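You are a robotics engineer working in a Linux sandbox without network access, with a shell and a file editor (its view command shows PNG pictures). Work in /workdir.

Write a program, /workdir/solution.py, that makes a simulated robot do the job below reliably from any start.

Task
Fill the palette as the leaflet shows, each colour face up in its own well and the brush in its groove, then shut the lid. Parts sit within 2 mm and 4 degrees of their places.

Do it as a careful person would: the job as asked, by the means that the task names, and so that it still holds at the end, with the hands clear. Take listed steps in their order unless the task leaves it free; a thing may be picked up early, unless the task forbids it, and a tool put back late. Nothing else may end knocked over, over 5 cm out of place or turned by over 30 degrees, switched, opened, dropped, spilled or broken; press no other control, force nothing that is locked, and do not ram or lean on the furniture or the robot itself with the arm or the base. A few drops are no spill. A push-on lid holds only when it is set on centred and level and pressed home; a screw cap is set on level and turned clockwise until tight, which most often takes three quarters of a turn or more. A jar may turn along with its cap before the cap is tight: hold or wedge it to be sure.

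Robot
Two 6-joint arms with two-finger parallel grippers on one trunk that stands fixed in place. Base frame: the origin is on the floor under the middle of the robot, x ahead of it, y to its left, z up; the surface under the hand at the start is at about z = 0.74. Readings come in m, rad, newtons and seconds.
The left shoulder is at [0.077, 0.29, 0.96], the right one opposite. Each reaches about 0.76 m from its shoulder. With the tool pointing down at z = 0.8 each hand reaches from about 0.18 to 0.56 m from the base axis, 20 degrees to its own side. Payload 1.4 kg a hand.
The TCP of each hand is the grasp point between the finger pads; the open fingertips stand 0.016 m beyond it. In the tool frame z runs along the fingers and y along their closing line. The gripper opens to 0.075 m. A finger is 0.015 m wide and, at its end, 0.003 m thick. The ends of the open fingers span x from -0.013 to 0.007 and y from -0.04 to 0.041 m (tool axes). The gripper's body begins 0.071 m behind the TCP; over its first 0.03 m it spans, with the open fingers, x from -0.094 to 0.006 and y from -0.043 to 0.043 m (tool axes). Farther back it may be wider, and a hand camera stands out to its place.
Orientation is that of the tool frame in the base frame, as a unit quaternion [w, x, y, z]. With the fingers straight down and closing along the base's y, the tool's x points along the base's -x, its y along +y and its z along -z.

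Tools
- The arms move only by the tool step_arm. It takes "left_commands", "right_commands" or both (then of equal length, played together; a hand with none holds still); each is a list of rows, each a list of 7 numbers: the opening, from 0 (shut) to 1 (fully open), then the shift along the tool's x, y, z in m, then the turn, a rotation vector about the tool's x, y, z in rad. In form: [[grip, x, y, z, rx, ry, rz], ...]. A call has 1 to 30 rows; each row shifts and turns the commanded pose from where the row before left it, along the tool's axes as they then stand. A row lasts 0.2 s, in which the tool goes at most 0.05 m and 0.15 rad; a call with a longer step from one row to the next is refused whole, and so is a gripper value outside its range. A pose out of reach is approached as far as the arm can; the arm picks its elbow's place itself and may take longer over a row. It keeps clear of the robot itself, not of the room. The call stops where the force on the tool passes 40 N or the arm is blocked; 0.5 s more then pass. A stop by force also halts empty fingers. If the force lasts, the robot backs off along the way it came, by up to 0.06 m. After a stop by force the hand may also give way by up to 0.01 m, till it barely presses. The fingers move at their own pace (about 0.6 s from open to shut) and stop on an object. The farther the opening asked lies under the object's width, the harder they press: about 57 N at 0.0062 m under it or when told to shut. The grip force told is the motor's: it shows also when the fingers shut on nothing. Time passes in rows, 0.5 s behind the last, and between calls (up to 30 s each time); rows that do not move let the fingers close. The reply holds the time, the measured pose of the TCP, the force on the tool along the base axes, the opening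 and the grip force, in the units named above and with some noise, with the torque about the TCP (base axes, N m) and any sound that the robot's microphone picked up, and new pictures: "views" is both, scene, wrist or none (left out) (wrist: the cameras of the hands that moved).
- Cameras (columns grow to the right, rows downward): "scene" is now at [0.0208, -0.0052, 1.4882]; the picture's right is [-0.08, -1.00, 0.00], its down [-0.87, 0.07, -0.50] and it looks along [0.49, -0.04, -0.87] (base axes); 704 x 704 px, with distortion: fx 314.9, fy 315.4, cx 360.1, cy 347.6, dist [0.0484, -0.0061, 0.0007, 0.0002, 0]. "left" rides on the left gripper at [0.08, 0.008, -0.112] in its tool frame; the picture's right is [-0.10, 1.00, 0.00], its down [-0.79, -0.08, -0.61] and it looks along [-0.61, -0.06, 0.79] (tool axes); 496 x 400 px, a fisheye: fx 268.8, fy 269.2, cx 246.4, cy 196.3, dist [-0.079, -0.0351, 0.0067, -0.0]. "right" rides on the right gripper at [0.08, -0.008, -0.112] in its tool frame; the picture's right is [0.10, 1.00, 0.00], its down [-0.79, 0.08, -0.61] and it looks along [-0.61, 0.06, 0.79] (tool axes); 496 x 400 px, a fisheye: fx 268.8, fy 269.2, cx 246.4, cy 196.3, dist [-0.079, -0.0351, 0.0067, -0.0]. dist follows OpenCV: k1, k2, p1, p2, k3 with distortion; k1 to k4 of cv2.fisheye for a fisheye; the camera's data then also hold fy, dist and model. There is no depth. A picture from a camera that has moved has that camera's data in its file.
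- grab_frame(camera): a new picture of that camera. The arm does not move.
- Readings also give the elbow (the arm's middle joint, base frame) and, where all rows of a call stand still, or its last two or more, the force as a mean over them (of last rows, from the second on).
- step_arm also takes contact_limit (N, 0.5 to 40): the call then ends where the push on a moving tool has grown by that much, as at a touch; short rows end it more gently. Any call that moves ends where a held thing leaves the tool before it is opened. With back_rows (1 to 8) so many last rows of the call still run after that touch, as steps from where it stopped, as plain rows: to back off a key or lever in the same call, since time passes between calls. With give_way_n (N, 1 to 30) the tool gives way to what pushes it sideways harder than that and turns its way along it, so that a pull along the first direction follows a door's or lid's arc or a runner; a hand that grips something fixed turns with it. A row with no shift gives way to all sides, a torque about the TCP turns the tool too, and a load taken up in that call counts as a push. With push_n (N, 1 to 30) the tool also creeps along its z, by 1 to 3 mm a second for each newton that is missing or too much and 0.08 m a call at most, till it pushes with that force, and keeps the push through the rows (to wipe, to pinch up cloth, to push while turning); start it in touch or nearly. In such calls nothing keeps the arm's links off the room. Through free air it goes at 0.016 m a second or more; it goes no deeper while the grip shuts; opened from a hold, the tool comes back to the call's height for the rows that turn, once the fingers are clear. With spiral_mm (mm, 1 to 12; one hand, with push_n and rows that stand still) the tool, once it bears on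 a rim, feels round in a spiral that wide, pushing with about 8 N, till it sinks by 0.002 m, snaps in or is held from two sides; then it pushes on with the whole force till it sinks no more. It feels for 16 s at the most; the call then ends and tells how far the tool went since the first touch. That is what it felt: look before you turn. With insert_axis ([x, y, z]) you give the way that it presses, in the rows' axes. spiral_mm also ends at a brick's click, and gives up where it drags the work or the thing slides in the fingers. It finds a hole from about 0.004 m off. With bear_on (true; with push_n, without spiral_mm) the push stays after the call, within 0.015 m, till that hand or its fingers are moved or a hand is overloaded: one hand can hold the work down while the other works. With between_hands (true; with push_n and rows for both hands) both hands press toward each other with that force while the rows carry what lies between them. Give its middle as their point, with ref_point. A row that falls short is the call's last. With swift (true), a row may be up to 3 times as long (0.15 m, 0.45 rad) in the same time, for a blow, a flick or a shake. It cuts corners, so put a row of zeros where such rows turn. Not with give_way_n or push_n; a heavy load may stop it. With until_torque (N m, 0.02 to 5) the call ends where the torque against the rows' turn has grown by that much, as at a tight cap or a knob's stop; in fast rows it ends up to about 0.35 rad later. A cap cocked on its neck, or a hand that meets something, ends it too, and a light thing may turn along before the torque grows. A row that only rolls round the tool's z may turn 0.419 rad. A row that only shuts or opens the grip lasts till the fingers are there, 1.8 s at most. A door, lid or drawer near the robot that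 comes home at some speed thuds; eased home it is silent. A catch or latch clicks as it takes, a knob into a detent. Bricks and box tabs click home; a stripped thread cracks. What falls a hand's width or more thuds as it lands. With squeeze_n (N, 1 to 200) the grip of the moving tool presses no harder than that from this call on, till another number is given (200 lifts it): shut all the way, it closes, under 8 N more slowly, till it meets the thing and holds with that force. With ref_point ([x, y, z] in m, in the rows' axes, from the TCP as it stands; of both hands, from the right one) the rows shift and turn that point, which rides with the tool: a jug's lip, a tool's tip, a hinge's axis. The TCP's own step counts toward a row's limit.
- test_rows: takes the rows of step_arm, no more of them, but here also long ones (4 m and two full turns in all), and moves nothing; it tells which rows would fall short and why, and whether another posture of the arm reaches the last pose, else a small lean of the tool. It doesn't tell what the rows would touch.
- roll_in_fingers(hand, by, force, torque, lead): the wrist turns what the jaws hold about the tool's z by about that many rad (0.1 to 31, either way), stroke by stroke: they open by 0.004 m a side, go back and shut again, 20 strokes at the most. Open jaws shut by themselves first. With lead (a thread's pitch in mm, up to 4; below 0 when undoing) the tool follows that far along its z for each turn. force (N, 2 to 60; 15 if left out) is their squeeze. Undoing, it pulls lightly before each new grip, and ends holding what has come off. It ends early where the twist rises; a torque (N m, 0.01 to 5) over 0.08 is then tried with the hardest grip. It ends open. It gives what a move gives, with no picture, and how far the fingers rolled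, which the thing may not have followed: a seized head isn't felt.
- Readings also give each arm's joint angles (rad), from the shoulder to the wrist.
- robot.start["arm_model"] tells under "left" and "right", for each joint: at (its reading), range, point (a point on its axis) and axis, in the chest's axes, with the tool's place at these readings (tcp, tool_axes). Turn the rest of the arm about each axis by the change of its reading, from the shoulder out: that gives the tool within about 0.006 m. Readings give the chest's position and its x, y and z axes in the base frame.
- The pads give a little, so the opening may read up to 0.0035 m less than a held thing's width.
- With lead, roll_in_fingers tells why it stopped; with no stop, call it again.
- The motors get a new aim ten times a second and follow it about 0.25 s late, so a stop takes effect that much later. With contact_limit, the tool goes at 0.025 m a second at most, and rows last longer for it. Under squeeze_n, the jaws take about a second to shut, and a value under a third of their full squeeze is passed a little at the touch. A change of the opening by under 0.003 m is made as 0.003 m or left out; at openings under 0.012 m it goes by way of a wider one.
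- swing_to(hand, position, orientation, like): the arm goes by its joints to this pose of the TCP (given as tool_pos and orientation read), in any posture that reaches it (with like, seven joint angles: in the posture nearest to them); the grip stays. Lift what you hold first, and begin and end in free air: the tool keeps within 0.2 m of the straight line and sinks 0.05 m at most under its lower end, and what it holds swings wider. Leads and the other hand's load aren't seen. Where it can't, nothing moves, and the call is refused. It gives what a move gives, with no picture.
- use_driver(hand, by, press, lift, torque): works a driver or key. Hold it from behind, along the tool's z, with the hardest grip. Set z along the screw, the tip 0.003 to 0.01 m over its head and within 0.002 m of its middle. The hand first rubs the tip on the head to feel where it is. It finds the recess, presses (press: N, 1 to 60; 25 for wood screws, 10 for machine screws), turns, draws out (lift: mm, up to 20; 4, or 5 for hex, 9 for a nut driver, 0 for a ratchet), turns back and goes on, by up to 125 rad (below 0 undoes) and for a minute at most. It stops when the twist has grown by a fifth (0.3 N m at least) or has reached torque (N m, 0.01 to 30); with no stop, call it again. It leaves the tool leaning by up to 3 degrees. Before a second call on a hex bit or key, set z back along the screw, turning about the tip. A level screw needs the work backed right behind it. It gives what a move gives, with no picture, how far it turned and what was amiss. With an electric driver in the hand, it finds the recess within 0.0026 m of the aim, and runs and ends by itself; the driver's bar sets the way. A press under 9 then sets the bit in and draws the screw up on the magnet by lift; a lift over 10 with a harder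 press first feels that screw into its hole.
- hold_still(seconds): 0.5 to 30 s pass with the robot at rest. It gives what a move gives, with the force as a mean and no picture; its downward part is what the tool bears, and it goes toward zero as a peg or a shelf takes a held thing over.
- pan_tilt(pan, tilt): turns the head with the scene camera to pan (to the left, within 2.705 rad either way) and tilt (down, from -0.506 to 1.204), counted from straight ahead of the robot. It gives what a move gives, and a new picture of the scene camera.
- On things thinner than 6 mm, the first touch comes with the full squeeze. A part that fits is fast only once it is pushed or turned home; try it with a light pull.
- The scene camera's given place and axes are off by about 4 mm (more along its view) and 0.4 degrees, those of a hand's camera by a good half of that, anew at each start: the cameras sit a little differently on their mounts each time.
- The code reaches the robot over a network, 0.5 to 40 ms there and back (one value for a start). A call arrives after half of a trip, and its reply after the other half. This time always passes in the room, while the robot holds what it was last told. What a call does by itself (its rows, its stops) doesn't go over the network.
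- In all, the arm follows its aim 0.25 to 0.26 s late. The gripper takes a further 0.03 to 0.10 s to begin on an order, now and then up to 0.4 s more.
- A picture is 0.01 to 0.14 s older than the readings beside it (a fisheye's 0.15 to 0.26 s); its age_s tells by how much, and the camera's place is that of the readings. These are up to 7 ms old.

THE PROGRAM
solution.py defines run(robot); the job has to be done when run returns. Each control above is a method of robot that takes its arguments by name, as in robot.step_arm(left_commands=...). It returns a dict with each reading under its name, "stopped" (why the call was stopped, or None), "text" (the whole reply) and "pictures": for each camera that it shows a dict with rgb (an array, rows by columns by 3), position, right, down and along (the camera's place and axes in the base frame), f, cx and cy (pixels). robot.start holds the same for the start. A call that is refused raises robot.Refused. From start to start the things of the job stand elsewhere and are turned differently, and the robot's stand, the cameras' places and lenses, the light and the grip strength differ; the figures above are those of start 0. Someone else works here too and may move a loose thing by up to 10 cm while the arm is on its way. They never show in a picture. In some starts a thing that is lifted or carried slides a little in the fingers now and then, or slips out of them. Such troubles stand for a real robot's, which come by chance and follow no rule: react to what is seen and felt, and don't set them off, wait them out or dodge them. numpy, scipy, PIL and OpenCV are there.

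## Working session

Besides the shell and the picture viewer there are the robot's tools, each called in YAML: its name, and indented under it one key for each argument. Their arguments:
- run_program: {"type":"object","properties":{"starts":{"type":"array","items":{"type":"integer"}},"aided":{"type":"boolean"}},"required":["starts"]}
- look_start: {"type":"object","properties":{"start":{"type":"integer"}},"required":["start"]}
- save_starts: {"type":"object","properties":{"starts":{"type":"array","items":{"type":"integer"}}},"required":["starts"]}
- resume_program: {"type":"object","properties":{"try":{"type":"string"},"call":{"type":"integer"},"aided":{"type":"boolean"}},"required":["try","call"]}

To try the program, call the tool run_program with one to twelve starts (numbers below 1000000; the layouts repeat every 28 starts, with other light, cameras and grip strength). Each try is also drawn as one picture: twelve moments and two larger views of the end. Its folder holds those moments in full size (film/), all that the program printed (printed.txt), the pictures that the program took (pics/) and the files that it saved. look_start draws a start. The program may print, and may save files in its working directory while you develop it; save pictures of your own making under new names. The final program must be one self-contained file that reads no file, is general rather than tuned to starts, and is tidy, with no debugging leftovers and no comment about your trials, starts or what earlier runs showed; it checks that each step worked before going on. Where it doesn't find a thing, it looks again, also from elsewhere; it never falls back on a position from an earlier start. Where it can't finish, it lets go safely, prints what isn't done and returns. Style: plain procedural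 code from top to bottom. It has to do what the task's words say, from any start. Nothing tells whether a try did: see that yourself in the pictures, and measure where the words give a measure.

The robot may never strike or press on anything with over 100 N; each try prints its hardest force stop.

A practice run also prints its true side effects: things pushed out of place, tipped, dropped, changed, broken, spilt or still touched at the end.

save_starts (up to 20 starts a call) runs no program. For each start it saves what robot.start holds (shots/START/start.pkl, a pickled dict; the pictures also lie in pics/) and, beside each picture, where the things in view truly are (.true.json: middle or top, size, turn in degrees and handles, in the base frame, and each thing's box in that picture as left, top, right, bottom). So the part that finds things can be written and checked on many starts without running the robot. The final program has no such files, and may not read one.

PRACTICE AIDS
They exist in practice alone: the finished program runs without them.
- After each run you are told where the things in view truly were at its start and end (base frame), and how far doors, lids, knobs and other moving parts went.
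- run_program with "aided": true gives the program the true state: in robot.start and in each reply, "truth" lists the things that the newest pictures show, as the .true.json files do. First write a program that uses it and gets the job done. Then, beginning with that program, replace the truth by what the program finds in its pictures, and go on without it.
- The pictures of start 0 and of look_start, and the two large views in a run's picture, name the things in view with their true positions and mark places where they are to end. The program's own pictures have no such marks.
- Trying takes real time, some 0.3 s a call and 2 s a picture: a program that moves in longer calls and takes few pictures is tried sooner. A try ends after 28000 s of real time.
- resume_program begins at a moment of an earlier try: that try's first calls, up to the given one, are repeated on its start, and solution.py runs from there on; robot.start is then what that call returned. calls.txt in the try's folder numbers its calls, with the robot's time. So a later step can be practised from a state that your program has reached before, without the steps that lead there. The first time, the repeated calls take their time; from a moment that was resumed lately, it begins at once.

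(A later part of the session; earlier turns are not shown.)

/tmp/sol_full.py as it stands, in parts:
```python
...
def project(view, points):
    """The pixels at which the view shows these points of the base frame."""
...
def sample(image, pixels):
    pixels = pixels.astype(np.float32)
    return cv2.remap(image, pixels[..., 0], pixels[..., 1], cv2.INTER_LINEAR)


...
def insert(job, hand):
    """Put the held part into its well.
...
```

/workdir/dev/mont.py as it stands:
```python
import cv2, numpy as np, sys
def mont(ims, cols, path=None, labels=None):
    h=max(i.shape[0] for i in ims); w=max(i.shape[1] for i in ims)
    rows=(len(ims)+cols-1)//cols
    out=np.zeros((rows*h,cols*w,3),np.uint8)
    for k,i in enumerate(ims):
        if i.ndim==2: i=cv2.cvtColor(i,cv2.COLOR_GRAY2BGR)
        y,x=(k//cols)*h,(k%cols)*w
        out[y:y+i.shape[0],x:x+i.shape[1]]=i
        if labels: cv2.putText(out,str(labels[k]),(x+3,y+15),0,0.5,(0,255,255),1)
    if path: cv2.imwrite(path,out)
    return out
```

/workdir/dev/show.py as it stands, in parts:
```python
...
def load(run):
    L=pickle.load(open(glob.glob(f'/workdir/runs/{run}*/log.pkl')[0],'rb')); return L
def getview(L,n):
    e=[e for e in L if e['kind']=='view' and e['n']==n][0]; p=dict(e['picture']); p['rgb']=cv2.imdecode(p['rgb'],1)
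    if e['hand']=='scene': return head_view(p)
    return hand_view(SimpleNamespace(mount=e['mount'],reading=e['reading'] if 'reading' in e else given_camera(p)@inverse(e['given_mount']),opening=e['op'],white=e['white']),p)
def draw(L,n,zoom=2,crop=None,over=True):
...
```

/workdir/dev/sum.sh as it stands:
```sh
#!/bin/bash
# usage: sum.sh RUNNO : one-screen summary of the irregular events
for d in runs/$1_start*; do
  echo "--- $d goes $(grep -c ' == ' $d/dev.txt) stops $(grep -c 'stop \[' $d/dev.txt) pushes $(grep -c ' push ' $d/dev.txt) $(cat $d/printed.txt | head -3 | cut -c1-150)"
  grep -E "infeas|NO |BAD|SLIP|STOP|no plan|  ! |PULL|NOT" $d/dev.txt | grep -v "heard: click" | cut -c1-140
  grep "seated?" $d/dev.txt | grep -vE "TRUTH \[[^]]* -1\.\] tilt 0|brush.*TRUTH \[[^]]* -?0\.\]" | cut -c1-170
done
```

run_program:
  starts: [144,145,163,159,158,170,171,178,180,183,185,188]
  aided: true

```text
start 144: the program ran to its end; ended at 1003 s after 838 calls; force stops 0; side effects: none; picture: runs/027_start144/film.png
truly, at the start (base frame, m): palette case middle [0.549, -0.081, 0.745], turned -82.0 degrees; round colour pan middle [0.471, 0.254, 0.748], turned -86.0 degrees; round colour pan middle [0.554, -0.337, 0.748], turned -90.0 degrees; round colour pan middle [0.543, 0.19, 0.748], turned -86.0 degrees; round colour pan middle [0.48, 0.118, 0.748], turned -86.0 degrees; round colour pan middle [0.476, 0.186, 0.748], turned -86.0 degrees; round colour pan middle [0.539, 0.258, 0.748], turned -86.0 degrees; round colour pan middle [0.558, -0.254, 0.748], turned -109.0 degrees; round colour pan middle [0.548, 0.123, 0.748], turned -86.0 degrees; oblong powder pan middle [0.485, -0.44, 0.748], turned -90.0 degrees; oblong powder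 pan middle [0.554, -0.425, 0.748], turned -90.0 degrees; double-ended brush middle [0.484, -0.312, 0.756], turned -90.0 degrees; pan and brush tray middle [0.52, -0.355, 0.748], turned -90.0 degrees; palette lid middle [0.639, -0.068, 0.81], turned to 108.7 degrees (shut 0.0, open 108.0); face cloth middle [0.546, 0.416, 0.758], its own corners [[0.644, 0.504, 0.756], [0.455, 0.505, 0.747], [0.446, 0.353, 0.747], [0.644, 0.326, 0.751]], 39% lying open; face cloth tray middle [0.545, 0.415, 0.76], turned -90.0 degrees
truly, at the end (base frame, m): palette case middle [0.507, -0.083, 0.745], turned -82.0 degrees; round colour pan middle [0.53, 0.012, 0.75], turned -72.0 degrees; round colour pan middle [0.534, -0.028, 0.75], turned -74.0 degrees; round colour pan middle [0.54, -0.068, 0.75], turned -161.0 degrees; round colour pan middle [0.545, -0.107, 0.75], turned -117.0 degrees; round colour pan middle [0.49, 0.007, 0.75], turned -118.0 degrees; round colour pan middle [0.494, -0.033, 0.75], turned -154.0 degrees; round colour pan middle [0.5, -0.073, 0.75], turned 119.0 degrees; round colour pan middle [0.505, -0.112, 0.75], turned -74.0 degrees; oblong powder pan middle [0.552, -0.16, 0.75], turned -82.0 degrees; oblong powder pan middle [0.513, -0.165, 0.75], turned -82.0 degrees; double-ended brush middle [0.465, -0.087, 0.751], turned -83.0 degrees; pan and brush tray middle [0.519, -0.355, 0.748], turned -90.0 degrees; face cloth middle [0.546, 0.416, 0.758], its own corners [[0.644, 0.504, 0.756], [0.455, 0.505, 0.747], [0.446, 0.353, 0.747], [0.644, 0.326, 0.751]], 39% lying open; face cloth tray middle [0.545, 0.415, 0.76], turned -90.0 degrees; pressed pan tray middle [0.51, 0.188, 0.745], turned -86.0 degrees
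truly, parts that move: palette lid turns from 0 (shut) to 108 (open) degrees: 108.7 at the start, -0 to 110 on the way, -0 at the end

start 145: the program ran to its end; ended at 965 s after 788 calls; force stops 0; side effects: none; picture: runs/027_start145/film.png
truly, at the start (base frame, m): palette case middle [0.416, -0.126, 0.745], turned -142.0 degrees; round colour pan middle [0.44, 0.206, 0.748], turned -93.0 degrees; round colour pan middle [0.506, -0.397, 0.748], turned -90.0 degrees; round colour pan middle [0.505, 0.135, 0.748], turned -93.0 degrees; round colour pan middle [0.433, 0.07, 0.748], turned -93.0 degrees; round colour pan middle [0.437, 0.138, 0.748], turned -93.0 degrees; round colour pan middle [0.508, 0.203, 0.748], turned -93.0 degrees; round colour pan middle [0.506, -0.33, 0.748], turned -90.0 degrees; round colour pan middle [0.501, 0.067, 0.748], turned -93.0 degrees; oblong powder pan middle [0.437, -0.5, 0.748], turned -90.0 degrees; oblong powder pan middle [0.506, -0.485, 0.748], turned -90.0 degrees; double-ended brush middle [0.436, -0.372, 0.756], turned -90.0 degrees; palette lid middle [0.472, -0.198, 0.81], turned to 108.7 degrees (shut 0.0, open 108.0); pan and brush tray middle [0.472, -0.415, 0.748], turned -90.0 degrees; face cloth middle [0.496, 0.366, 0.758], its own corners [[0.594, 0.454, 0.756], [0.405, 0.455, 0.747], [0.396, 0.303, 0.747], [0.594, 0.276, 0.751]], 39% lying open; face cloth tray middle [0.495, 0.365, 0.76], turned -90.0 degrees
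truly, at the end (base frame, m): palette case middle [0.416, -0.126, 0.745], turned -142.0 degrees; round colour pan middle [0.509, -0.097, 0.75], turned 138.0 degrees; round colour pan middle [0.477, -0.123, 0.75], turned -39.0 degrees; round colour pan middle [0.447, -0.147, 0.75], turned -147.0 degrees; round colour pan middle [0.415, -0.172, 0.75], turned -153.0 degrees; round colour pan middle [0.485, -0.066, 0.75], turned -117.0 degrees; round colour pan middle [0.453, -0.091, 0.75], turned -61.0 degrees; round colour pan middle [0.422, -0.116, 0.75], turned 48.0 degrees; round colour pan middle [0.39, -0.14, 0.75], turned -119.0 degrees; oblong powder pan middle [0.372, -0.204, 0.75], turned -142.0 degrees; oblong powder pan middle [0.347, -0.174, 0.75], turned 38.0 degrees; double-ended brush middle [0.391, -0.092, 0.751], turned -142.0 degrees; pan and brush tray middle [0.472, -0.415, 0.748], turned -90.0 degrees; face cloth middle [0.496, 0.366, 0.758], its own corners [[0.594, 0.454, 0.756], [0.405, 0.455, 0.747], [0.396, 0.303, 0.747], [0.594, 0.276, 0.751]], 39% lying open; face cloth tray middle [0.495, 0.365, 0.76], turned -90.0 degrees; palette lid middle [0.415, -0.124, 0.759], turned to -0.0 degrees (shut 0.0, open 108.0)
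truly, parts that move: palette lid turns from 0 (shut) to 108 (open) degrees: 108.7 at the start, -0 to 109.1 on the way, -0 at the end

start 163: the program ran to its end; ended at 946 s after 755 calls; force stops 0; side effects: none; picture: runs/027_start163/film.png
truly, at the start (base frame, m): palette case middle [0.461, -0.022, 0.745], turned -60.0 degrees; round colour pan middle [0.436, 0.298, 0.748], turned -90.0 degrees; round colour pan middle [0.504, -0.287, 0.748], turned -90.0 degrees; round colour pan middle [0.504, 0.23, 0.748], turned -90.0 degrees; round colour pan middle [0.436, 0.162, 0.748], turned -90.0 degrees; round colour pan middle [0.436, 0.23, 0.748], turned -90.0 degrees; round colour pan middle [0.504, 0.298, 0.748], turned -90.0 degrees; round colour pan middle [0.513, -0.199, 0.748], turned -45.0 degrees; round colour pan middle [0.504, 0.162, 0.748], turned -90.0 degrees; oblong powder pan middle [0.435, -0.39, 0.748], turned -90.0 degrees; oblong powder pan middle [0.504, -0.375, 0.748], turned -90.0 degrees; double-ended brush middle [0.434, -0.262, 0.756], turned -90.0 degrees; pressed pan tray middle [0.47, 0.23, 0.745], turned -90.0 degrees; palette lid middle [0.54, 0.024, 0.81], turned to 108.7 degrees (shut 0.0, open 108.0); pan and brush tray middle [0.47, -0.305, 0.748], turned -90.0 degrees; face cloth middle [0.496, 0.466, 0.758], its own corners [[0.594, 0.554, 0.756], [0.405, 0.555, 0.747], [0.396, 0.403, 0.747], [0.594, 0.376, 0.751]], 39% lying open
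truly, at the end (base frame, m): palette case middle [0.461, -0.021, 0.745], turned -60.0 degrees; round colour pan middle [0.446, 0.074, 0.75], turned 174.0 degrees; round colour pan middle [0.466, 0.04, 0.75], turned -50.0 degrees; round colour pan middle [0.486, 0.006, 0.75], turned -60.0 degrees; round colour pan middle [0.506, -0.029, 0.75], turned -87.0 degrees; round colour pan middle [0.412, 0.055, 0.75], turned 156.0 degrees; round colour pan middle [0.431, 0.02, 0.75], turned 158.0 degrees; round colour pan middle [0.452, -0.014, 0.75], turned 145.0 degrees; round colour pan middle [0.471, -0.049, 0.75], turned 7.0 degrees; oblong powder pan middle [0.533, -0.076, 0.75], turned -60.0 degrees; oblong powder pan middle [0.499, -0.095, 0.75], turned 120.0 degrees; double-ended brush middle [0.424, -0.041, 0.751], turned 119.0 degrees; face cloth middle [0.496, 0.466, 0.758], its own corners [[0.594, 0.554, 0.756], [0.405, 0.555, 0.747], [0.396, 0.403, 0.747], [0.594, 0.376, 0.751]], 39% lying open; face cloth tray middle [0.495, 0.465, 0.76], turned -90.0 degrees; pan and brush tray middle [0.47, -0.305, 0.748], turned -90.0 degrees; pressed pan tray middle [0.47, 0.23, 0.745], turned -90.0 degrees
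truly, parts that move: palette lid turns from 0 (shut) to 108 (open) degrees: 108.7 at the start, -0 to 109.3 on the way, -0 at the end

start 159: the program ran to its end; ended at 930 s after 769 calls; force stops 0; side effects: none; picture: runs/027_start159/film.png
truly, at the start (base frame, m): palette case middle [0.501, 0.029, 0.745], turned -131.0 degrees; round colour pan middle [0.477, 0.349, 0.748], turned -86.0 degrees; round colour pan middle [0.539, -0.247, 0.748], turned -88.0 degrees; round colour pan middle [0.55, 0.286, 0.748], turned -86.0 degrees; round colour pan middle [0.487, 0.213, 0.748], turned -86.0 degrees; round colour pan middle [0.482, 0.281, 0.748], turned -86.0 degrees; round colour pan middle [0.545, 0.353, 0.748], turned -86.0 degrees; round colour pan middle [0.537, -0.18, 0.748], turned -88.0 degrees; round colour pan middle [0.554, 0.218, 0.748], turned -86.0 degrees; oblong powder pan middle [0.474, -0.353, 0.748], turned -88.0 degrees; oblong powder pan middle [0.542, -0.335, 0.748], turned -88.0 degrees; double-ended brush middle [0.468, -0.225, 0.756], turned -88.0 degrees; palette lid middle [0.57, -0.031, 0.81], turned to 108.7 degrees (shut 0.0, open 108.0); pan and brush tray middle [0.506, -0.267, 0.748], turned -88.0 degrees; face cloth middle [0.546, 0.516, 0.758], its own corners [[0.644, 0.604, 0.756], [0.455, 0.605, 0.747], [0.446, 0.453, 0.747], [0.644, 0.426, 0.751]], 39% lying open; face cloth tray middle [0.545, 0.515, 0.76], turned -90.0 degrees
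truly, at the end (base frame, m): palette case middle [0.501, 0.029, 0.745], turned -131.0 degrees; round colour pan middle [0.587, 0.074, 0.75], turned -135.0 degrees; round colour pan middle [0.561, 0.043, 0.75], turned 82.0 degrees; round colour pan middle [0.534, 0.013, 0.75], turned -122.0 degrees; round colour pan middle [0.508, -0.017, 0.75], turned -121.0 degrees; round colour pan middle [0.557, 0.1, 0.75], turned -124.0 degrees; round colour pan middle [0.531, 0.07, 0.75], turned 95.0 degrees; round colour pan middle [0.504, 0.04, 0.75], turned -156.0 degrees; round colour pan middle [0.478, 0.01, 0.75], turned 99.0 degrees; oblong powder pan middle [0.473, -0.057, 0.75], turned -131.0 degrees; oblong powder pan middle [0.443, -0.031, 0.75], turned 48.0 degrees; double-ended brush middle [0.468, 0.057, 0.751], turned -131.0 degrees; face cloth middle [0.546, 0.516, 0.758], its own corners [[0.644, 0.604, 0.756], [0.455, 0.605, 0.747], [0.446, 0.453, 0.747], [0.644, 0.426, 0.751]], 39% lying open; face cloth tray middle [0.545, 0.515, 0.76], turned -90.0 degrees; pan and brush tray middle [0.506, -0.266, 0.748], turned -88.0 degrees; pressed pan tray middle [0.516, 0.283, 0.745], turned -86.0 degrees
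truly, parts that move: palette lid turns from 0 (shut) to 108 (open) degrees: 108.7 at the start, -0 to 109.2 on the way, -0 at the end

start 158: the program ran to its end; ended at 850 s after 724 calls; force stops 0; side effects: none; picture: runs/027_start158/film.png
truly, at the start (base frame, m): palette case middle [0.471, -0.069, 0.745], turned -138.0 degrees; round colour pan middle [0.421, 0.243, 0.748], turned -87.0 degrees; round colour pan middle [0.504, -0.337, 0.748], turned -90.0 degrees; round colour pan middle [0.493, 0.179, 0.748], turned -87.0 degrees; round colour pan middle [0.429, 0.107, 0.748], turned -87.0 degrees; round colour pan middle [0.425, 0.175, 0.748], turned -87.0 degrees; round colour pan middle [0.489, 0.247, 0.748], turned -87.0 degrees; round colour pan middle [0.483, -0.272, 0.748], turned -132.0 degrees; round colour pan middle [0.497, 0.111, 0.748], turned -87.0 degrees; oblong powder pan middle [0.435, -0.44, 0.748], turned -90.0 degrees; oblong powder pan middle [0.504, -0.425, 0.748], turned -90.0 degrees; double-ended brush middle [0.434, -0.312, 0.756], turned -90.0 degrees; palette lid middle [0.531, -0.138, 0.81], turned to 108.7 degrees (shut 0.0, open 108.0); pressed pan tray middle [0.459, 0.177, 0.745], turned -87.0 degrees; pan and brush tray middle [0.47, -0.355, 0.748], turned -90.0 degrees; face cloth middle [0.496, 0.416, 0.758], its own corners [[0.594, 0.504, 0.756], [0.405, 0.505, 0.747], [0.396, 0.353, 0.747], [0.594, 0.326, 0.751]], 39% lying open
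truly, at the end (base frame, m): palette case middle [0.471, -0.069, 0.745], turned -138.0 degrees; round colour pan middle [0.562, -0.035, 0.75], turned -133.0 degrees; round colour pan middle [0.532, -0.062, 0.75], turned -127.0 degrees; round colour pan middle [0.502, -0.089, 0.75], turned -147.0 degrees; round colour pan middle [0.472, -0.115, 0.75], turned -152.0 degrees; round colour pan middle [0.536, -0.006, 0.75], turned -103.0 degrees; round colour pan middle [0.505, -0.032, 0.75], turned -116.0 degrees; round colour pan middle [0.476, -0.058, 0.75], turned 9.0 degrees; round colour pan middle [0.445, -0.085, 0.75], turned -149.0 degrees; oblong powder pan middle [0.432, -0.15, 0.75], turned 42.0 degrees; oblong powder pan middle [0.405, -0.122, 0.75], turned 42.0 degrees; double-ended brush middle [0.445, -0.038, 0.751], turned -138.0 degrees; face cloth middle [0.496, 0.416, 0.758], its own corners [[0.594, 0.504, 0.756], [0.405, 0.505, 0.747], [0.396, 0.353, 0.747], [0.594, 0.326, 0.751]], 39% lying open; face cloth tray middle [0.495, 0.415, 0.76], turned -90.0 degrees; pan and brush tray middle [0.47, -0.355, 0.748], turned -90.0 degrees; pressed pan tray middle [0.459, 0.177, 0.745], turned -87.0 degrees
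truly, parts that move: palette lid turns from 0 (shut) to 108 (open) degrees: 108.7 at the start, -0 to 109.3 on the way, -0 at the end

start 170: the program ran to its end; ended at 1003 s after 841 calls; force stops 0; side effects: none; picture: runs/027_start170/film.png
truly, at the start (base frame, m): palette case middle [0.478, 0.01, 0.745], turned -3.0 degrees; round colour pan middle [0.459, 0.268, 0.748], turned -83.0 degrees; round colour pan middle [0.546, -0.293, 0.748], turned -98.0 degrees; round colour pan middle [0.535, 0.21, 0.748], turned -83.0 degrees; round colour pan middle [0.476, 0.134, 0.748], turned -83.0 degrees; round colour pan middle [0.467, 0.201, 0.748], turned -83.0 degrees; round colour pan middle [0.526, 0.277, 0.748], turned -83.0 degrees; round colour pan middle [0.569, -0.229, 0.748], turned 58.0 degrees; round colour pan middle [0.543, 0.142, 0.748], turned -83.0 degrees; oblong powder pan middle [0.464, -0.386, 0.748], turned -98.0 degrees; oblong powder pan middle [0.534, -0.38, 0.748], turned -98.0 degrees; double-ended brush middle [0.48, -0.259, 0.756], turned -98.0 degrees; palette lid middle [0.482, 0.102, 0.81], turned to 108.7 degrees (shut 0.0, open 108.0); pressed pan tray middle [0.501, 0.205, 0.745], turned -83.0 degrees; pan and brush tray middle [0.51, -0.306, 0.748], turned -98.0 degrees; face cloth middle [0.546, 0.466, 0.758], its own corners [[0.644, 0.554, 0.756], [0.455, 0.555, 0.747], [0.446, 0.403, 0.747], [0.644, 0.376, 0.751]], 39% lying open
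truly, at the end (base frame, m): palette case middle [0.439, 0.009, 0.745], turned -2.0 degrees; round colour pan middle [0.35, 0.047, 0.75], turned -142.0 degrees; round colour pan middle [0.388, 0.046, 0.75], turned -13.0 degrees; round colour pan middle [0.429, 0.045, 0.75], turned 15.0 degrees; round colour pan middle [0.469, 0.043, 0.75], turned 85.0 degrees; round colour pan middle [0.348, 0.007, 0.75], turned -115.0 degrees; round colour pan middle [0.388, 0.006, 0.75], turned -178.0 degrees; round colour pan middle [0.428, 0.005, 0.75], turned 41.0 degrees; round colour pan middle [0.469, 0.002, 0.75], turned 26.0 degrees; oblong powder pan middle [0.523, 0.04, 0.75], turned -2.0 degrees; oblong powder pan middle [0.521, 0.001, 0.75], turned 178.0 degrees; double-ended brush middle [0.436, -0.032, 0.751], turned 178.0 degrees; face cloth middle [0.546, 0.466, 0.758], its own corners [[0.644, 0.554, 0.756], [0.455, 0.555, 0.747], [0.446, 0.403, 0.747], [0.644, 0.376, 0.751]], 39% lying open; face cloth tray middle [0.545, 0.465, 0.76], turned -90.0 degrees; pan and brush tray middle [0.51, -0.306, 0.748], turned -98.0 degrees; pressed pan tray middle [0.501, 0.205, 0.745], turned -83.0 degrees
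truly, parts that move: palette lid turns from 0 (shut) to 108 (open) degrees: 108.7 at the start, -0 to 110 on the way, -0 at the end

start 171: the program ran to its end; ended at 1137 s after 910 calls; force stops 0; side effects: none; picture: runs/027_start171/film.png
truly, at the start (base frame, m): palette case middle [0.489, 0.101, 0.745], turned 22.0 degrees; round colour pan middle [0.469, 0.44, 0.748], turned -88.0 degrees; round colour pan middle [0.547, -0.138, 0.748], turned -86.0 degrees; round colour pan middle [0.539, 0.374, 0.748], turned -88.0 degrees; round colour pan middle [0.474, 0.304, 0.748], turned -88.0 degrees; round colour pan middle [0.471, 0.372, 0.748], turned -88.0 degrees; round colour pan middle [0.537, 0.442, 0.748], turned -88.0 degrees; round colour pan middle [0.542, -0.071, 0.748], turned -86.0 degrees; round colour pan middle [0.541, 0.306, 0.748], turned -88.0 degrees; oblong powder pan middle [0.485, -0.245, 0.748], turned -86.0 degrees; oblong powder pan middle [0.553, -0.225, 0.748], turned -86.0 degrees; double-ended brush middle [0.475, -0.118, 0.756], turned -86.0 degrees; pan and brush tray middle [0.514, -0.158, 0.748], turned -86.0 degrees; pressed pan tray middle [0.505, 0.373, 0.745], turned -88.0 degrees; face cloth middle [0.546, 0.616, 0.758], its own corners [[0.644, 0.704, 0.756], [0.455, 0.705, 0.747], [0.446, 0.553, 0.747], [0.644, 0.526, 0.751]], 39% lying open; face cloth tray middle [0.545, 0.615, 0.76], turned -90.0 degrees
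truly, at the end (base frame, m): palette case middle [0.489, 0.101, 0.745], turned 22.0 degrees; round colour pan middle [0.392, 0.099, 0.75], turned -93.0 degrees; round colour pan middle [0.428, 0.114, 0.75], turned 85.0 degrees; round colour pan middle [0.465, 0.129, 0.75], turned 114.0 degrees; round colour pan middle [0.503, 0.145, 0.75], turned 146.0 degrees; round colour pan middle [0.406, 0.062, 0.75], turned -70.0 degrees; round colour pan middle [0.443, 0.077, 0.75], turned -134.0 degrees; round colour pan middle [0.48, 0.093, 0.75], turned -149.0 degrees; round colour pan middle [0.518, 0.107, 0.75], turned 126.0 degrees; oblong powder pan middle [0.552, 0.165, 0.75], turned 22.0 degrees; oblong powder pan middle [0.567, 0.128, 0.75], turned -158.0 degrees; double-ended brush middle [0.506, 0.062, 0.751], turned 22.0 degrees; pressed pan tray middle [0.505, 0.373, 0.745], turned -88.0 degrees; face cloth middle [0.546, 0.616, 0.758], its own corners [[0.644, 0.704, 0.756], [0.455, 0.705, 0.747], [0.446, 0.553, 0.747], [0.644, 0.526, 0.751]], 39% lying open; face cloth tray middle [0.545, 0.615, 0.76], turned -90.0 degrees; pan and brush tray middle [0.514, -0.158, 0.748], turned -86.0 degrees
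truly, parts that move: palette lid turns from 0 (shut) to 108 (open) degrees: 108.7 at the start, -0 to 109.5 on the way, -0 at the end

start 178: the program ran to its end; ended at 1027 s after 683 calls; force stops 0; side effects: none; picture: runs/027_start178/film.png
truly, at the start (base frame, m): palette case middle [0.478, 0.019, 0.745], turned 1.0 degrees; round colour pan middle [0.468, 0.354, 0.748], turned -88.0 degrees; round colour pan middle [0.548, -0.24, 0.748], turned -88.0 degrees; round colour pan middle [0.537, 0.288, 0.748], turned -88.0 degrees; round colour pan middle [0.471, 0.218, 0.748], turned -88.0 degrees; round colour pan middle [0.469, 0.286, 0.748], turned -88.0 degrees; round colour pan middle [0.535, 0.356, 0.748], turned -88.0 degrees; round colour pan middle [0.526, -0.182, 0.748], turned 167.0 degrees; round colour pan middle [0.539, 0.22, 0.748], turned -88.0 degrees; oblong powder pan middle [0.482, -0.345, 0.748], turned -88.0 degrees; oblong powder pan middle [0.55, -0.328, 0.748], turned -88.0 degrees; double-ended brush middle [0.477, -0.217, 0.756], turned -88.0 degrees; pan and brush tray middle [0.514, -0.259, 0.748], turned -88.0 degrees; face cloth middle [0.546, 0.516, 0.758], its own corners [[0.644, 0.604, 0.756], [0.455, 0.605, 0.747], [0.446, 0.453, 0.747], [0.644, 0.426, 0.751]], 39% lying open; face cloth tray middle [0.545, 0.515, 0.76], turned -90.0 degrees; pressed pan tray middle [0.503, 0.287, 0.745], turned -88.0 degrees
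truly, at the end (base frame, m): palette case middle [0.442, 0.018, 0.745], turned 2.0 degrees; round colour pan middle [0.35, 0.051, 0.75], turned -133.0 degrees; round colour pan middle [0.39, 0.053, 0.75], turned 12.0 degrees; round colour pan middle [0.43, 0.054, 0.75], turned -84.0 degrees; round colour pan middle [0.47, 0.055, 0.75], turned 48.0 degrees; round colour pan middle [0.351, 0.011, 0.75], turned -139.0 degrees; round colour pan middle [0.391, 0.013, 0.75], turned 4.0 degrees; round colour pan middle [0.431, 0.013, 0.75], turned 150.0 degrees; round colour pan middle [0.471, 0.014, 0.75], turned -102.0 degrees; oblong powder pan middle [0.284, -0.143, 0.744], turned 27.0 degrees; oblong powder pan middle [0.524, 0.016, 0.75], turned 2.0 degrees; double-ended brush middle [0.477, -0.217, 0.756], turned -88.0 degrees; face cloth middle [0.546, 0.516, 0.758], its own corners [[0.644, 0.604, 0.756], [0.455, 0.605, 0.747], [0.446, 0.453, 0.747], [0.644, 0.426, 0.751]], 39% lying open; face cloth tray middle [0.545, 0.515, 0.76], turned -90.0 degrees; pressed pan tray middle [0.503, 0.287, 0.745], turned -88.0 degrees; pan and brush tray middle [0.514, -0.259, 0.748], turned -88.0 degrees
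truly, parts that move: palette lid turns from 0 (shut) to 108 (open) degrees: 108.7 at the start, 108.7 to 110 on the way, 110 at the end
Not done: cream, brush, shutting the lid

start 180: the program ran to its end; ended at 1268 s after 962 calls; force stops 0; side effects: none; picture: runs/027_start180/film.png
truly, at the start (base frame, m): palette case middle [0.511, -0.012, 0.745], turned -23.0 degrees; round colour pan middle [0.431, 0.279, 0.748], turned -92.0 degrees; round colour pan middle [0.504, -0.287, 0.748], turned -90.0 degrees; round colour pan middle [0.497, 0.209, 0.748], turned -92.0 degrees; round colour pan middle [0.428, 0.143, 0.748], turned -92.0 degrees; round colour pan middle [0.429, 0.211, 0.748], turned -92.0 degrees; round colour pan middle [0.499, 0.277, 0.748], turned -92.0 degrees; round colour pan middle [0.488, -0.237, 0.748], turned 117.0 degrees; round colour pan middle [0.496, 0.142, 0.748], turned -92.0 degrees; oblong powder pan middle [0.435, -0.39, 0.748], turned -90.0 degrees; oblong powder pan middle [0.504, -0.375, 0.748], turned -90.0 degrees; double-ended brush middle [0.434, -0.262, 0.756], turned -90.0 degrees; pressed pan tray middle [0.463, 0.21, 0.745], turned -92.0 degrees; palette lid middle [0.547, 0.071, 0.81], turned to 108.7 degrees (shut 0.0, open 108.0); pan and brush tray middle [0.47, -0.305, 0.748], turned -90.0 degrees; face cloth middle [0.496, 0.466, 0.758], its own corners [[0.594, 0.554, 0.756], [0.405, 0.555, 0.747], [0.396, 0.403, 0.747], [0.594, 0.376, 0.751]], 39% lying open
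truly, at the end (base frame, m): palette case middle [0.479, -0.015, 0.745], turned -27.0 degrees; round colour pan middle [0.414, 0.057, 0.75], turned 144.0 degrees; round colour pan middle [0.449, 0.039, 0.75], turned -18.0 degrees; round colour pan middle [0.486, 0.021, 0.75], turned -36.0 degrees; round colour pan middle [0.52, 0.003, 0.75], turned 55.0 degrees; round colour pan middle [0.395, 0.021, 0.75], turned -150.0 degrees; round colour pan middle [0.431, 0.003, 0.75], turned -122.0 degrees; round colour pan middle [0.467, -0.015, 0.75], turned 98.0 degrees; round colour pan middle [0.502, -0.033, 0.75], turned 168.0 degrees; oblong powder pan middle [0.569, -0.022, 0.75], turned -27.0 degrees; oblong powder pan middle [0.551, -0.057, 0.75], turned -27.0 degrees; double-ended brush middle [0.462, -0.054, 0.751], turned 153.0 degrees; face cloth middle [0.496, 0.466, 0.758], its own corners [[0.594, 0.554, 0.756], [0.405, 0.555, 0.747], [0.396, 0.403, 0.747], [0.594, 0.376, 0.751]], 39% lying open; face cloth tray middle [0.495, 0.465, 0.76], turned -90.0 degrees; pan and brush tray middle [0.47, -0.305, 0.748], turned -90.0 degrees; pressed pan tray middle [0.463, 0.21, 0.745], turned -92.0 degrees
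truly, parts that move: palette lid turns from 0 (shut) to 108 (open) degrees: 108.7 at the start, -0 to 110 on the way, -0 at the end

start 183: the program ran to its end; ended at 993 s after 813 calls; force stops 0; side effects: none; picture: runs/027_start183/film.png
truly, at the start (base frame, m): palette case middle [0.446, -0.165, 0.745], turned -170.0 degrees; round colour pan middle [0.429, 0.212, 0.748], turned -99.0 degrees; round colour pan middle [0.51, -0.39, 0.748], turned -92.0 degrees; round colour pan middle [0.487, 0.135, 0.748], turned -99.0 degrees; round colour pan middle [0.409, 0.078, 0.748], turned -99.0 degrees; round colour pan middle [0.419, 0.145, 0.748], turned -99.0 degrees; round colour pan middle [0.497, 0.202, 0.748], turned -99.0 degrees; round colour pan middle [0.495, -0.319, 0.748], turned 18.0 degrees; round colour pan middle [0.477, 0.068, 0.748], turned -99.0 degrees; oblong powder pan middle [0.438, -0.491, 0.748], turned -92.0 degrees; oblong powder pan middle [0.507, -0.478, 0.748], turned -92.0 degrees; double-ended brush middle [0.44, -0.363, 0.756], turned -92.0 degrees; palette lid middle [0.462, -0.255, 0.81], turned to 108.7 degrees (shut 0.0, open 108.0); face cloth middle [0.496, 0.366, 0.758], its own corners [[0.594, 0.454, 0.756], [0.405, 0.455, 0.747], [0.396, 0.303, 0.747], [0.594, 0.276, 0.751]], 39% lying open; face cloth tray middle [0.495, 0.365, 0.76], turned -90.0 degrees; pan and brush tray middle [0.475, -0.407, 0.748], turned -92.0 degrees
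truly, at the end (base frame, m): palette case middle [0.446, -0.166, 0.745], turned -169.0 degrees; round colour pan middle [0.541, -0.184, 0.75], turned 58.0 degrees; round colour pan middle [0.502, -0.192, 0.75], turned 89.0 degrees; round colour pan middle [0.463, -0.199, 0.75], turned 13.0 degrees; round colour pan middle [0.423, -0.206, 0.75], turned 66.0 degrees; round colour pan middle [0.534, -0.145, 0.75], turned -118.0 degrees; round colour pan middle [0.495, -0.151, 0.75], turned -138.0 degrees; round colour pan middle [0.455, -0.16, 0.75], turned -63.0 degrees; round colour pan middle [0.416, -0.167, 0.75], turned -104.0 degrees; oblong powder pan middle [0.371, -0.215, 0.75], turned 11.0 degrees; oblong powder pan middle [0.363, -0.177, 0.75], turned 11.0 degrees; double-ended brush middle [0.44, -0.125, 0.751], turned -168.0 degrees; pan and brush tray middle [0.475, -0.407, 0.748], turned -92.0 degrees; face cloth middle [0.496, 0.366, 0.758], its own corners [[0.594, 0.454, 0.756], [0.405, 0.455, 0.747], [0.396, 0.303, 0.747], [0.594, 0.276, 0.751]], 39% lying open; face cloth tray middle [0.495, 0.365, 0.76], turned -90.0 degrees; palette lid middle [0.446, -0.164, 0.759], turned to -0.0 degrees (shut 0.0, open 108.0)
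truly, parts that move: palette lid turns from 0 (shut) to 108 (open) degrees: 108.7 at the start, -0 to 109.3 on the way, -0 at the end

start 185: the program ran to its end; ended at 1196 s after 996 calls; force stops 0; side effects: none; picture: runs/027_start185/film.png
truly, at the start (base frame, m): palette case middle [0.5, -0.115, 0.745], turned 173.0 degrees; round colour pan middle [0.456, 0.238, 0.748], turned -85.0 degrees; round colour pan middle [0.533, -0.331, 0.748], turned -89.0 degrees; round colour pan middle [0.53, 0.176, 0.748], turned -85.0 degrees; round colour pan middle [0.468, 0.103, 0.748], turned -85.0 degrees; round colour pan middle [0.462, 0.17, 0.748], turned -85.0 degrees; round colour pan middle [0.524, 0.244, 0.748], turned -85.0 degrees; round colour pan middle [0.532, -0.264, 0.748], turned -89.0 degrees; round colour pan middle [0.535, 0.108, 0.748], turned -85.0 degrees; oblong powder pan middle [0.467, -0.435, 0.748], turned -89.0 degrees; oblong powder pan middle [0.535, -0.419, 0.748], turned -89.0 degrees; double-ended brush middle [0.463, -0.307, 0.756], turned -89.0 degrees; palette lid middle [0.489, -0.205, 0.81], turned to 108.7 degrees (shut 0.0, open 108.0); pan and brush tray middle [0.5, -0.349, 0.748], turned -89.0 degrees; face cloth middle [0.546, 0.416, 0.758], its own corners [[0.644, 0.504, 0.756], [0.455, 0.505, 0.747], [0.446, 0.353, 0.747], [0.644, 0.326, 0.751]], 39% lying open; face cloth tray middle [0.545, 0.415, 0.76], turned -90.0 degrees
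truly, at the end (base frame, m): palette case middle [0.5, -0.115, 0.745], turned 173.0 degrees; round colour pan middle [0.587, -0.161, 0.75], turned -68.0 degrees; round colour pan middle [0.546, -0.156, 0.75], turned -101.0 degrees; round colour pan middle [0.507, -0.151, 0.75], turned -28.0 degrees; round colour pan middle [0.467, -0.146, 0.75], turned -26.0 degrees; round colour pan middle [0.592, -0.121, 0.75], turned -88.0 degrees; round colour pan middle [0.551, -0.117, 0.75], turned 126.0 degrees; round colour pan middle [0.512, -0.112, 0.75], turned -141.0 degrees; round colour pan middle [0.472, -0.106, 0.75], turned -156.0 degrees; oblong powder pan middle [0.414, -0.139, 0.75], turned -7.0 degrees; oblong powder pan middle [0.418, -0.1, 0.75], turned 173.0 degrees; double-ended brush middle [0.507, -0.074, 0.751], turned 174.0 degrees; pan and brush tray middle [0.499, -0.349, 0.748], turned -89.0 degrees; face cloth middle [0.546, 0.416, 0.758], its own corners [[0.644, 0.504, 0.756], [0.455, 0.505, 0.747], [0.446, 0.353, 0.747], [0.644, 0.326, 0.751]], 39% lying open; face cloth tray middle [0.545, 0.415, 0.76], turned -90.0 degrees; pressed pan tray middle [0.496, 0.173, 0.745], turned -85.0 degrees
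truly, parts that move: palette lid turns from 0 (shut) to 108 (open) degrees: 108.7 at the start, -0 to 109.3 on the way, -0 at the end

start 188: the program ran to its end; ended at 814 s after 684 calls; force stops 0; side effects: none; picture: runs/027_start188/film.png
truly, at the start (base frame, m): palette case middle [0.418, -0.029, 0.745], turned -99.0 degrees; round colour pan middle [0.415, 0.298, 0.748], turned -85.0 degrees; round colour pan middle [0.491, -0.299, 0.748], turned -92.0 degrees; round colour pan middle [0.488, 0.236, 0.748], turned -85.0 degrees; round colour pan middle [0.426, 0.163, 0.748], turned -85.0 degrees; round colour pan middle [0.42, 0.23, 0.748], turned -85.0 degrees; round colour pan middle [0.483, 0.304, 0.748], turned -85.0 degrees; round colour pan middle [0.493, -0.232, 0.748], turned -92.0 degrees; round colour pan middle [0.494, 0.168, 0.748], turned -85.0 degrees; oblong powder pan middle [0.418, -0.399, 0.748], turned -92.0 degrees; oblong powder pan middle [0.487, -0.387, 0.748], turned -92.0 degrees; double-ended brush middle [0.422, -0.271, 0.756], turned -92.0 degrees; pressed pan tray middle [0.454, 0.233, 0.745], turned -85.0 degrees; palette lid middle [0.508, -0.043, 0.81], turned to 108.7 degrees (shut 0.0, open 108.0); pan and brush tray middle [0.456, -0.315, 0.748], turned -92.0 degrees; face cloth middle [0.496, 0.466, 0.758], its own corners [[0.594, 0.554, 0.756], [0.405, 0.555, 0.747], [0.396, 0.403, 0.747], [0.594, 0.376, 0.751]], 39% lying open
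truly, at the end (base frame, m): palette case middle [0.418, -0.029, 0.745], turned -99.0 degrees; round colour pan middle [0.467, 0.055, 0.75], turned -89.0 degrees; round colour pan middle [0.461, 0.015, 0.75], turned -100.0 degrees; round colour pan middle [0.454, -0.025, 0.75], turned -87.0 degrees; round colour pan middle [0.449, -0.063, 0.75], turned -91.0 degrees; round colour pan middle [0.427, 0.061, 0.75], turned -9.0 degrees; round colour pan middle [0.421, 0.022, 0.75], turned 98.0 degrees; round colour pan middle [0.415, -0.019, 0.75], turned 49.0 degrees; round colour pan middle [0.409, -0.057, 0.75], turned 59.0 degrees; oblong powder pan middle [0.44, -0.117, 0.75], turned -99.0 degrees; oblong powder pan middle [0.401, -0.111, 0.75], turned 81.0 degrees; double-ended brush middle [0.377, -0.022, 0.751], turned 81.0 degrees; face cloth middle [0.496, 0.466, 0.758], its own corners [[0.594, 0.554, 0.756], [0.405, 0.555, 0.747], [0.396, 0.403, 0.747], [0.594, 0.376, 0.751]], 39% lying open; face cloth tray middle [0.495, 0.465, 0.76], turned -90.0 degrees; pan and brush tray middle [0.456, -0.315, 0.748], turned -92.0 degrees; pressed pan tray middle [0.455, 0.233, 0.745], turned -85.0 degrees
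truly, parts that move: palette lid turns from 0 (shut) to 108 (open) degrees: 108.7 at the start, -0 to 109.4 on the way, -0 at the end
```

```bash
cd /workdir && dev/sum.sh 027 | cut -c1-150; sed -n '/== cream/,$p' runs/027_start178/dev.txt | grep -v "search" | cut -c1-200 | head -50
```

```text
--- runs/027_start144 goes 15 stops 4 pushes 3 
#7 PULL right 1.2770213014974372 [9.00 -4.84 13.93 | -116.4 116.4 20.5]
--- runs/027_start145 goes 16 stops 5 pushes 3 
--- runs/027_start158 goes 12 stops 0 pushes 3 
#66 BAD GRIP 0.0
--- runs/027_start159 goes 13 stops 2 pushes 3 
--- runs/027_start163 goes 15 stops 3 pushes 3 
#67    ! 320.1 left stopped in row 3 (left hand): the held thing left the tool; the commanded pose is now the measured one []
#68 BAD GRIP 0.0024
#93 BAD GRIP 0.0
--- runs/027_start170 goes 14 stops 3 pushes 3 
#7 PULL left 1.2014754366242002 [-86.00 16.00 13.20 | 0.0 180.0 0.0]
--- runs/027_start171 goes 17 stops 5 pushes 5 
--- runs/027_start178 goes 23 stops 9 pushes 1 Not done: cream, brush, shutting the lid
#7 PULL left 1.0661114643497003 [-86.00 16.00 13.20 | 0.0 180.0 0.0]
--- runs/027_start180 goes 24 stops 13 pushes 3 
#7 PULL right 1.2550934457209395 [-31.00 -4.84 13.93 | -116.4 116.4 20.5]
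#76 STOPPED HIGH 0.007893643493672713
#79 STOPPED HIGH 0.0085637513316699
#82 STOPPED HIGH 0.007580856386287815
#85 STOPPED HIGH 0.007210761889537675
#101 BAD GRIP 0.0
#108 STOPPED HIGH 0.007870945100826464
#127 BAD GRIP 0.0
--- runs/027_start183 goes 15 stops 4 pushes 3 
#92 NO ROUTE [ 0.496 -0.313  0.782  1.494  0.715  0.117] [ 0.365 -0.028  0.781  0.     0.701  0.   ]
--- runs/027_start185 goes 19 stops 8 pushes 4 
#105 SETTLE STOP None [-0.018 -0.012  0.001]
#177 seated? yellow 1.00 [3.62 0.47 1.40 | -0.2 -6.7 -0.1] pinned [2.98 0.45] TRUTH [ 4. -1.  1.] tilt 7
--- runs/027_start188 goes 12 stops 0 pushes 3 
#50    ! 231.0 left stopped in row 2 (left hand): the held thing left the tool; the commanded pose is now the measured one []
#50 SLIPPED OUT pink [0.419 0.296 0.794]
#139 == cream right turn 1.6 lean 0 stop [19.7  0.1  9. ]
#140 spot cream 0.82
#140 FIT cream 1 [0.82 1.   0.83]
#140 skew [3.42 -12.78 3.54 | 1.0 0.9 5.5] aim [ 0.49 -0.34  0.79 -0.   -0.    0.  ]
#142 touch [0.69 0.65 -0.11 | -1.1 0.5 0.1] F 2.5 cmd [ 0.1  0.7 -7.8]
#143 round [-1.1  0.   0.4] [3, 8]
#144 shut 0.0469 [0.00 0.57 -0.99 | 0.3 -0.0 -0.0] range -2.3
#144 spot cost 2.5 0.0 0.6 left
#144 set down at [ 0.29 -0.14  0.74  2.09 -0.    0.  ]
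#146 head cream 0.19 [ 0.288 -0.151]
#147 head cream 0.21 [ 0.29  -0.139]
#148 head cream 0.22 [ 0.292 -0.143]
#149 head cream 0.19 [ 0.288 -0.151]
#150 spot case 0.32
#150 FIT cream 0 [0.49 0.36 0.41]
#151 spot case 0.34
#151 FIT cream 0 [0.59 0.59 0.57]
#152 spot case 0.68
#155 spot case 0.45
#156 spot case 0.37
#159 == cream left turn 0.0 lean 20  [9.9 0.4 8.6]
#160 spot cream 0.49
#160 FIT cream 0 [0.46 0.46 0.52]
#161 head cream 0.39 [0.497 0.507]
#161 == cream left turn 0.0 lean 20  [13.2  1.4  8.6]
#162 spot cream 0.44
#162 FIT cream 0 [0.4  0.39 0.42]
#163 head cream 0.39 [0.497 0.507]
#163 == cream left turn 1.6 lean 20  [14.3  1.4  8.6]
#164 spot cream 0.50
#164 FIT cream 0 [0.35 0.25 0.43]
#165 head cream 0.39 [0.497 0.507]
#166 spot case 0.30
#166 FIT cream 0 [0.48 0.36 0.42]
#167 spot case 0.34
#167 FIT cream 0 [0.49 0.47 0.47]
#171 spot case 0.43
#172 spot case 0.37
#175 FIT cream 0 [0.63 0.64 0.62]
#175 == cream right turn 0.0 lean 30 stop [26.   8.4  8.6]
#176 spot cream 0.25
#177 head cream 0.34 [0.344 0.052]
#178 head cream 0.36 [0.344 0.054]
#178 == cream right turn 0.0 lean 30 stop [28.6 11.   8.6]
#179 seated? cream 0.40 [-0.44 3.22 3.24 | -0.0 -0.4 1.4] pinned [5.05 7.05] TRUTH [ -1. -41.  -1.] tilt 0
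#179 spot cream 0.21
#180 head cream 0.35 [0.344 0.052]
#181 head cream 0.36 [0.344 0.054]
#181 == cream right turn 0.0 lean 30 stop [29.6 12.5  8.6]
#182 seated? cream 0.44 [-3.69 2.85 6.70 | -3.8 3.3 -7.9] pinned [ 7.37 10.74] TRUTH [ -1. -41.  -1.] tilt 0
```

```bash
cd /workdir && python - <<'E'
import sys; sys.path.insert(0,'dev')
from show import *
L=load('027_start178'); ims=[]
v=getview(L,146); c=project(v,np.array([[.36,-.08,.745]]))[0].astype(int)
im=v.picture['rgb'][...,::-1][c[1]-100:c[1]+100,c[0]-124:c[0]+124]; ims.append(cv2.resize(im,None,fx=2,fy=2,interpolation=cv2.INTER_CUBIC))
for n in (145,154,158,160,157,155,159): ims.append(draw(L,n,1))
mont(ims,4,'/workdir/view/a.png',[146,145,154,158,160,157,155,159])
p=np.array([[.288,-.147,.7475]]); print(sample(v.rgb,project(v,p)[None]), sample(v.rgb,project(v,p+[0,.05,0])[None]))
E
grep search runs/027_start178/dev.txt | head -10
```

```text
[[[0.98581654 1.0013659  1.0178878 ]]] [[[0.98521245 0.981659   0.99032754]]]
#150 search left 0.63 [0.503 0.486]
#151 search left 0.61 [0.515 0.515]
#152 search left 0.34 [0.386 0.082]
#153 search left 0.27 [0.419 0.037]
#154 search left 0.32 [0.409 0.082]
#155 search right 0.25 [ 0.466 -0.25 ]
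#156 search right 0.31 [ 0.465 -0.233]
#157 search right 0.26 [ 0.479 -0.202]
#158 search right 0.33 [0.332 0.045]
#159 search right 0.44 [0.322 0.043]
```

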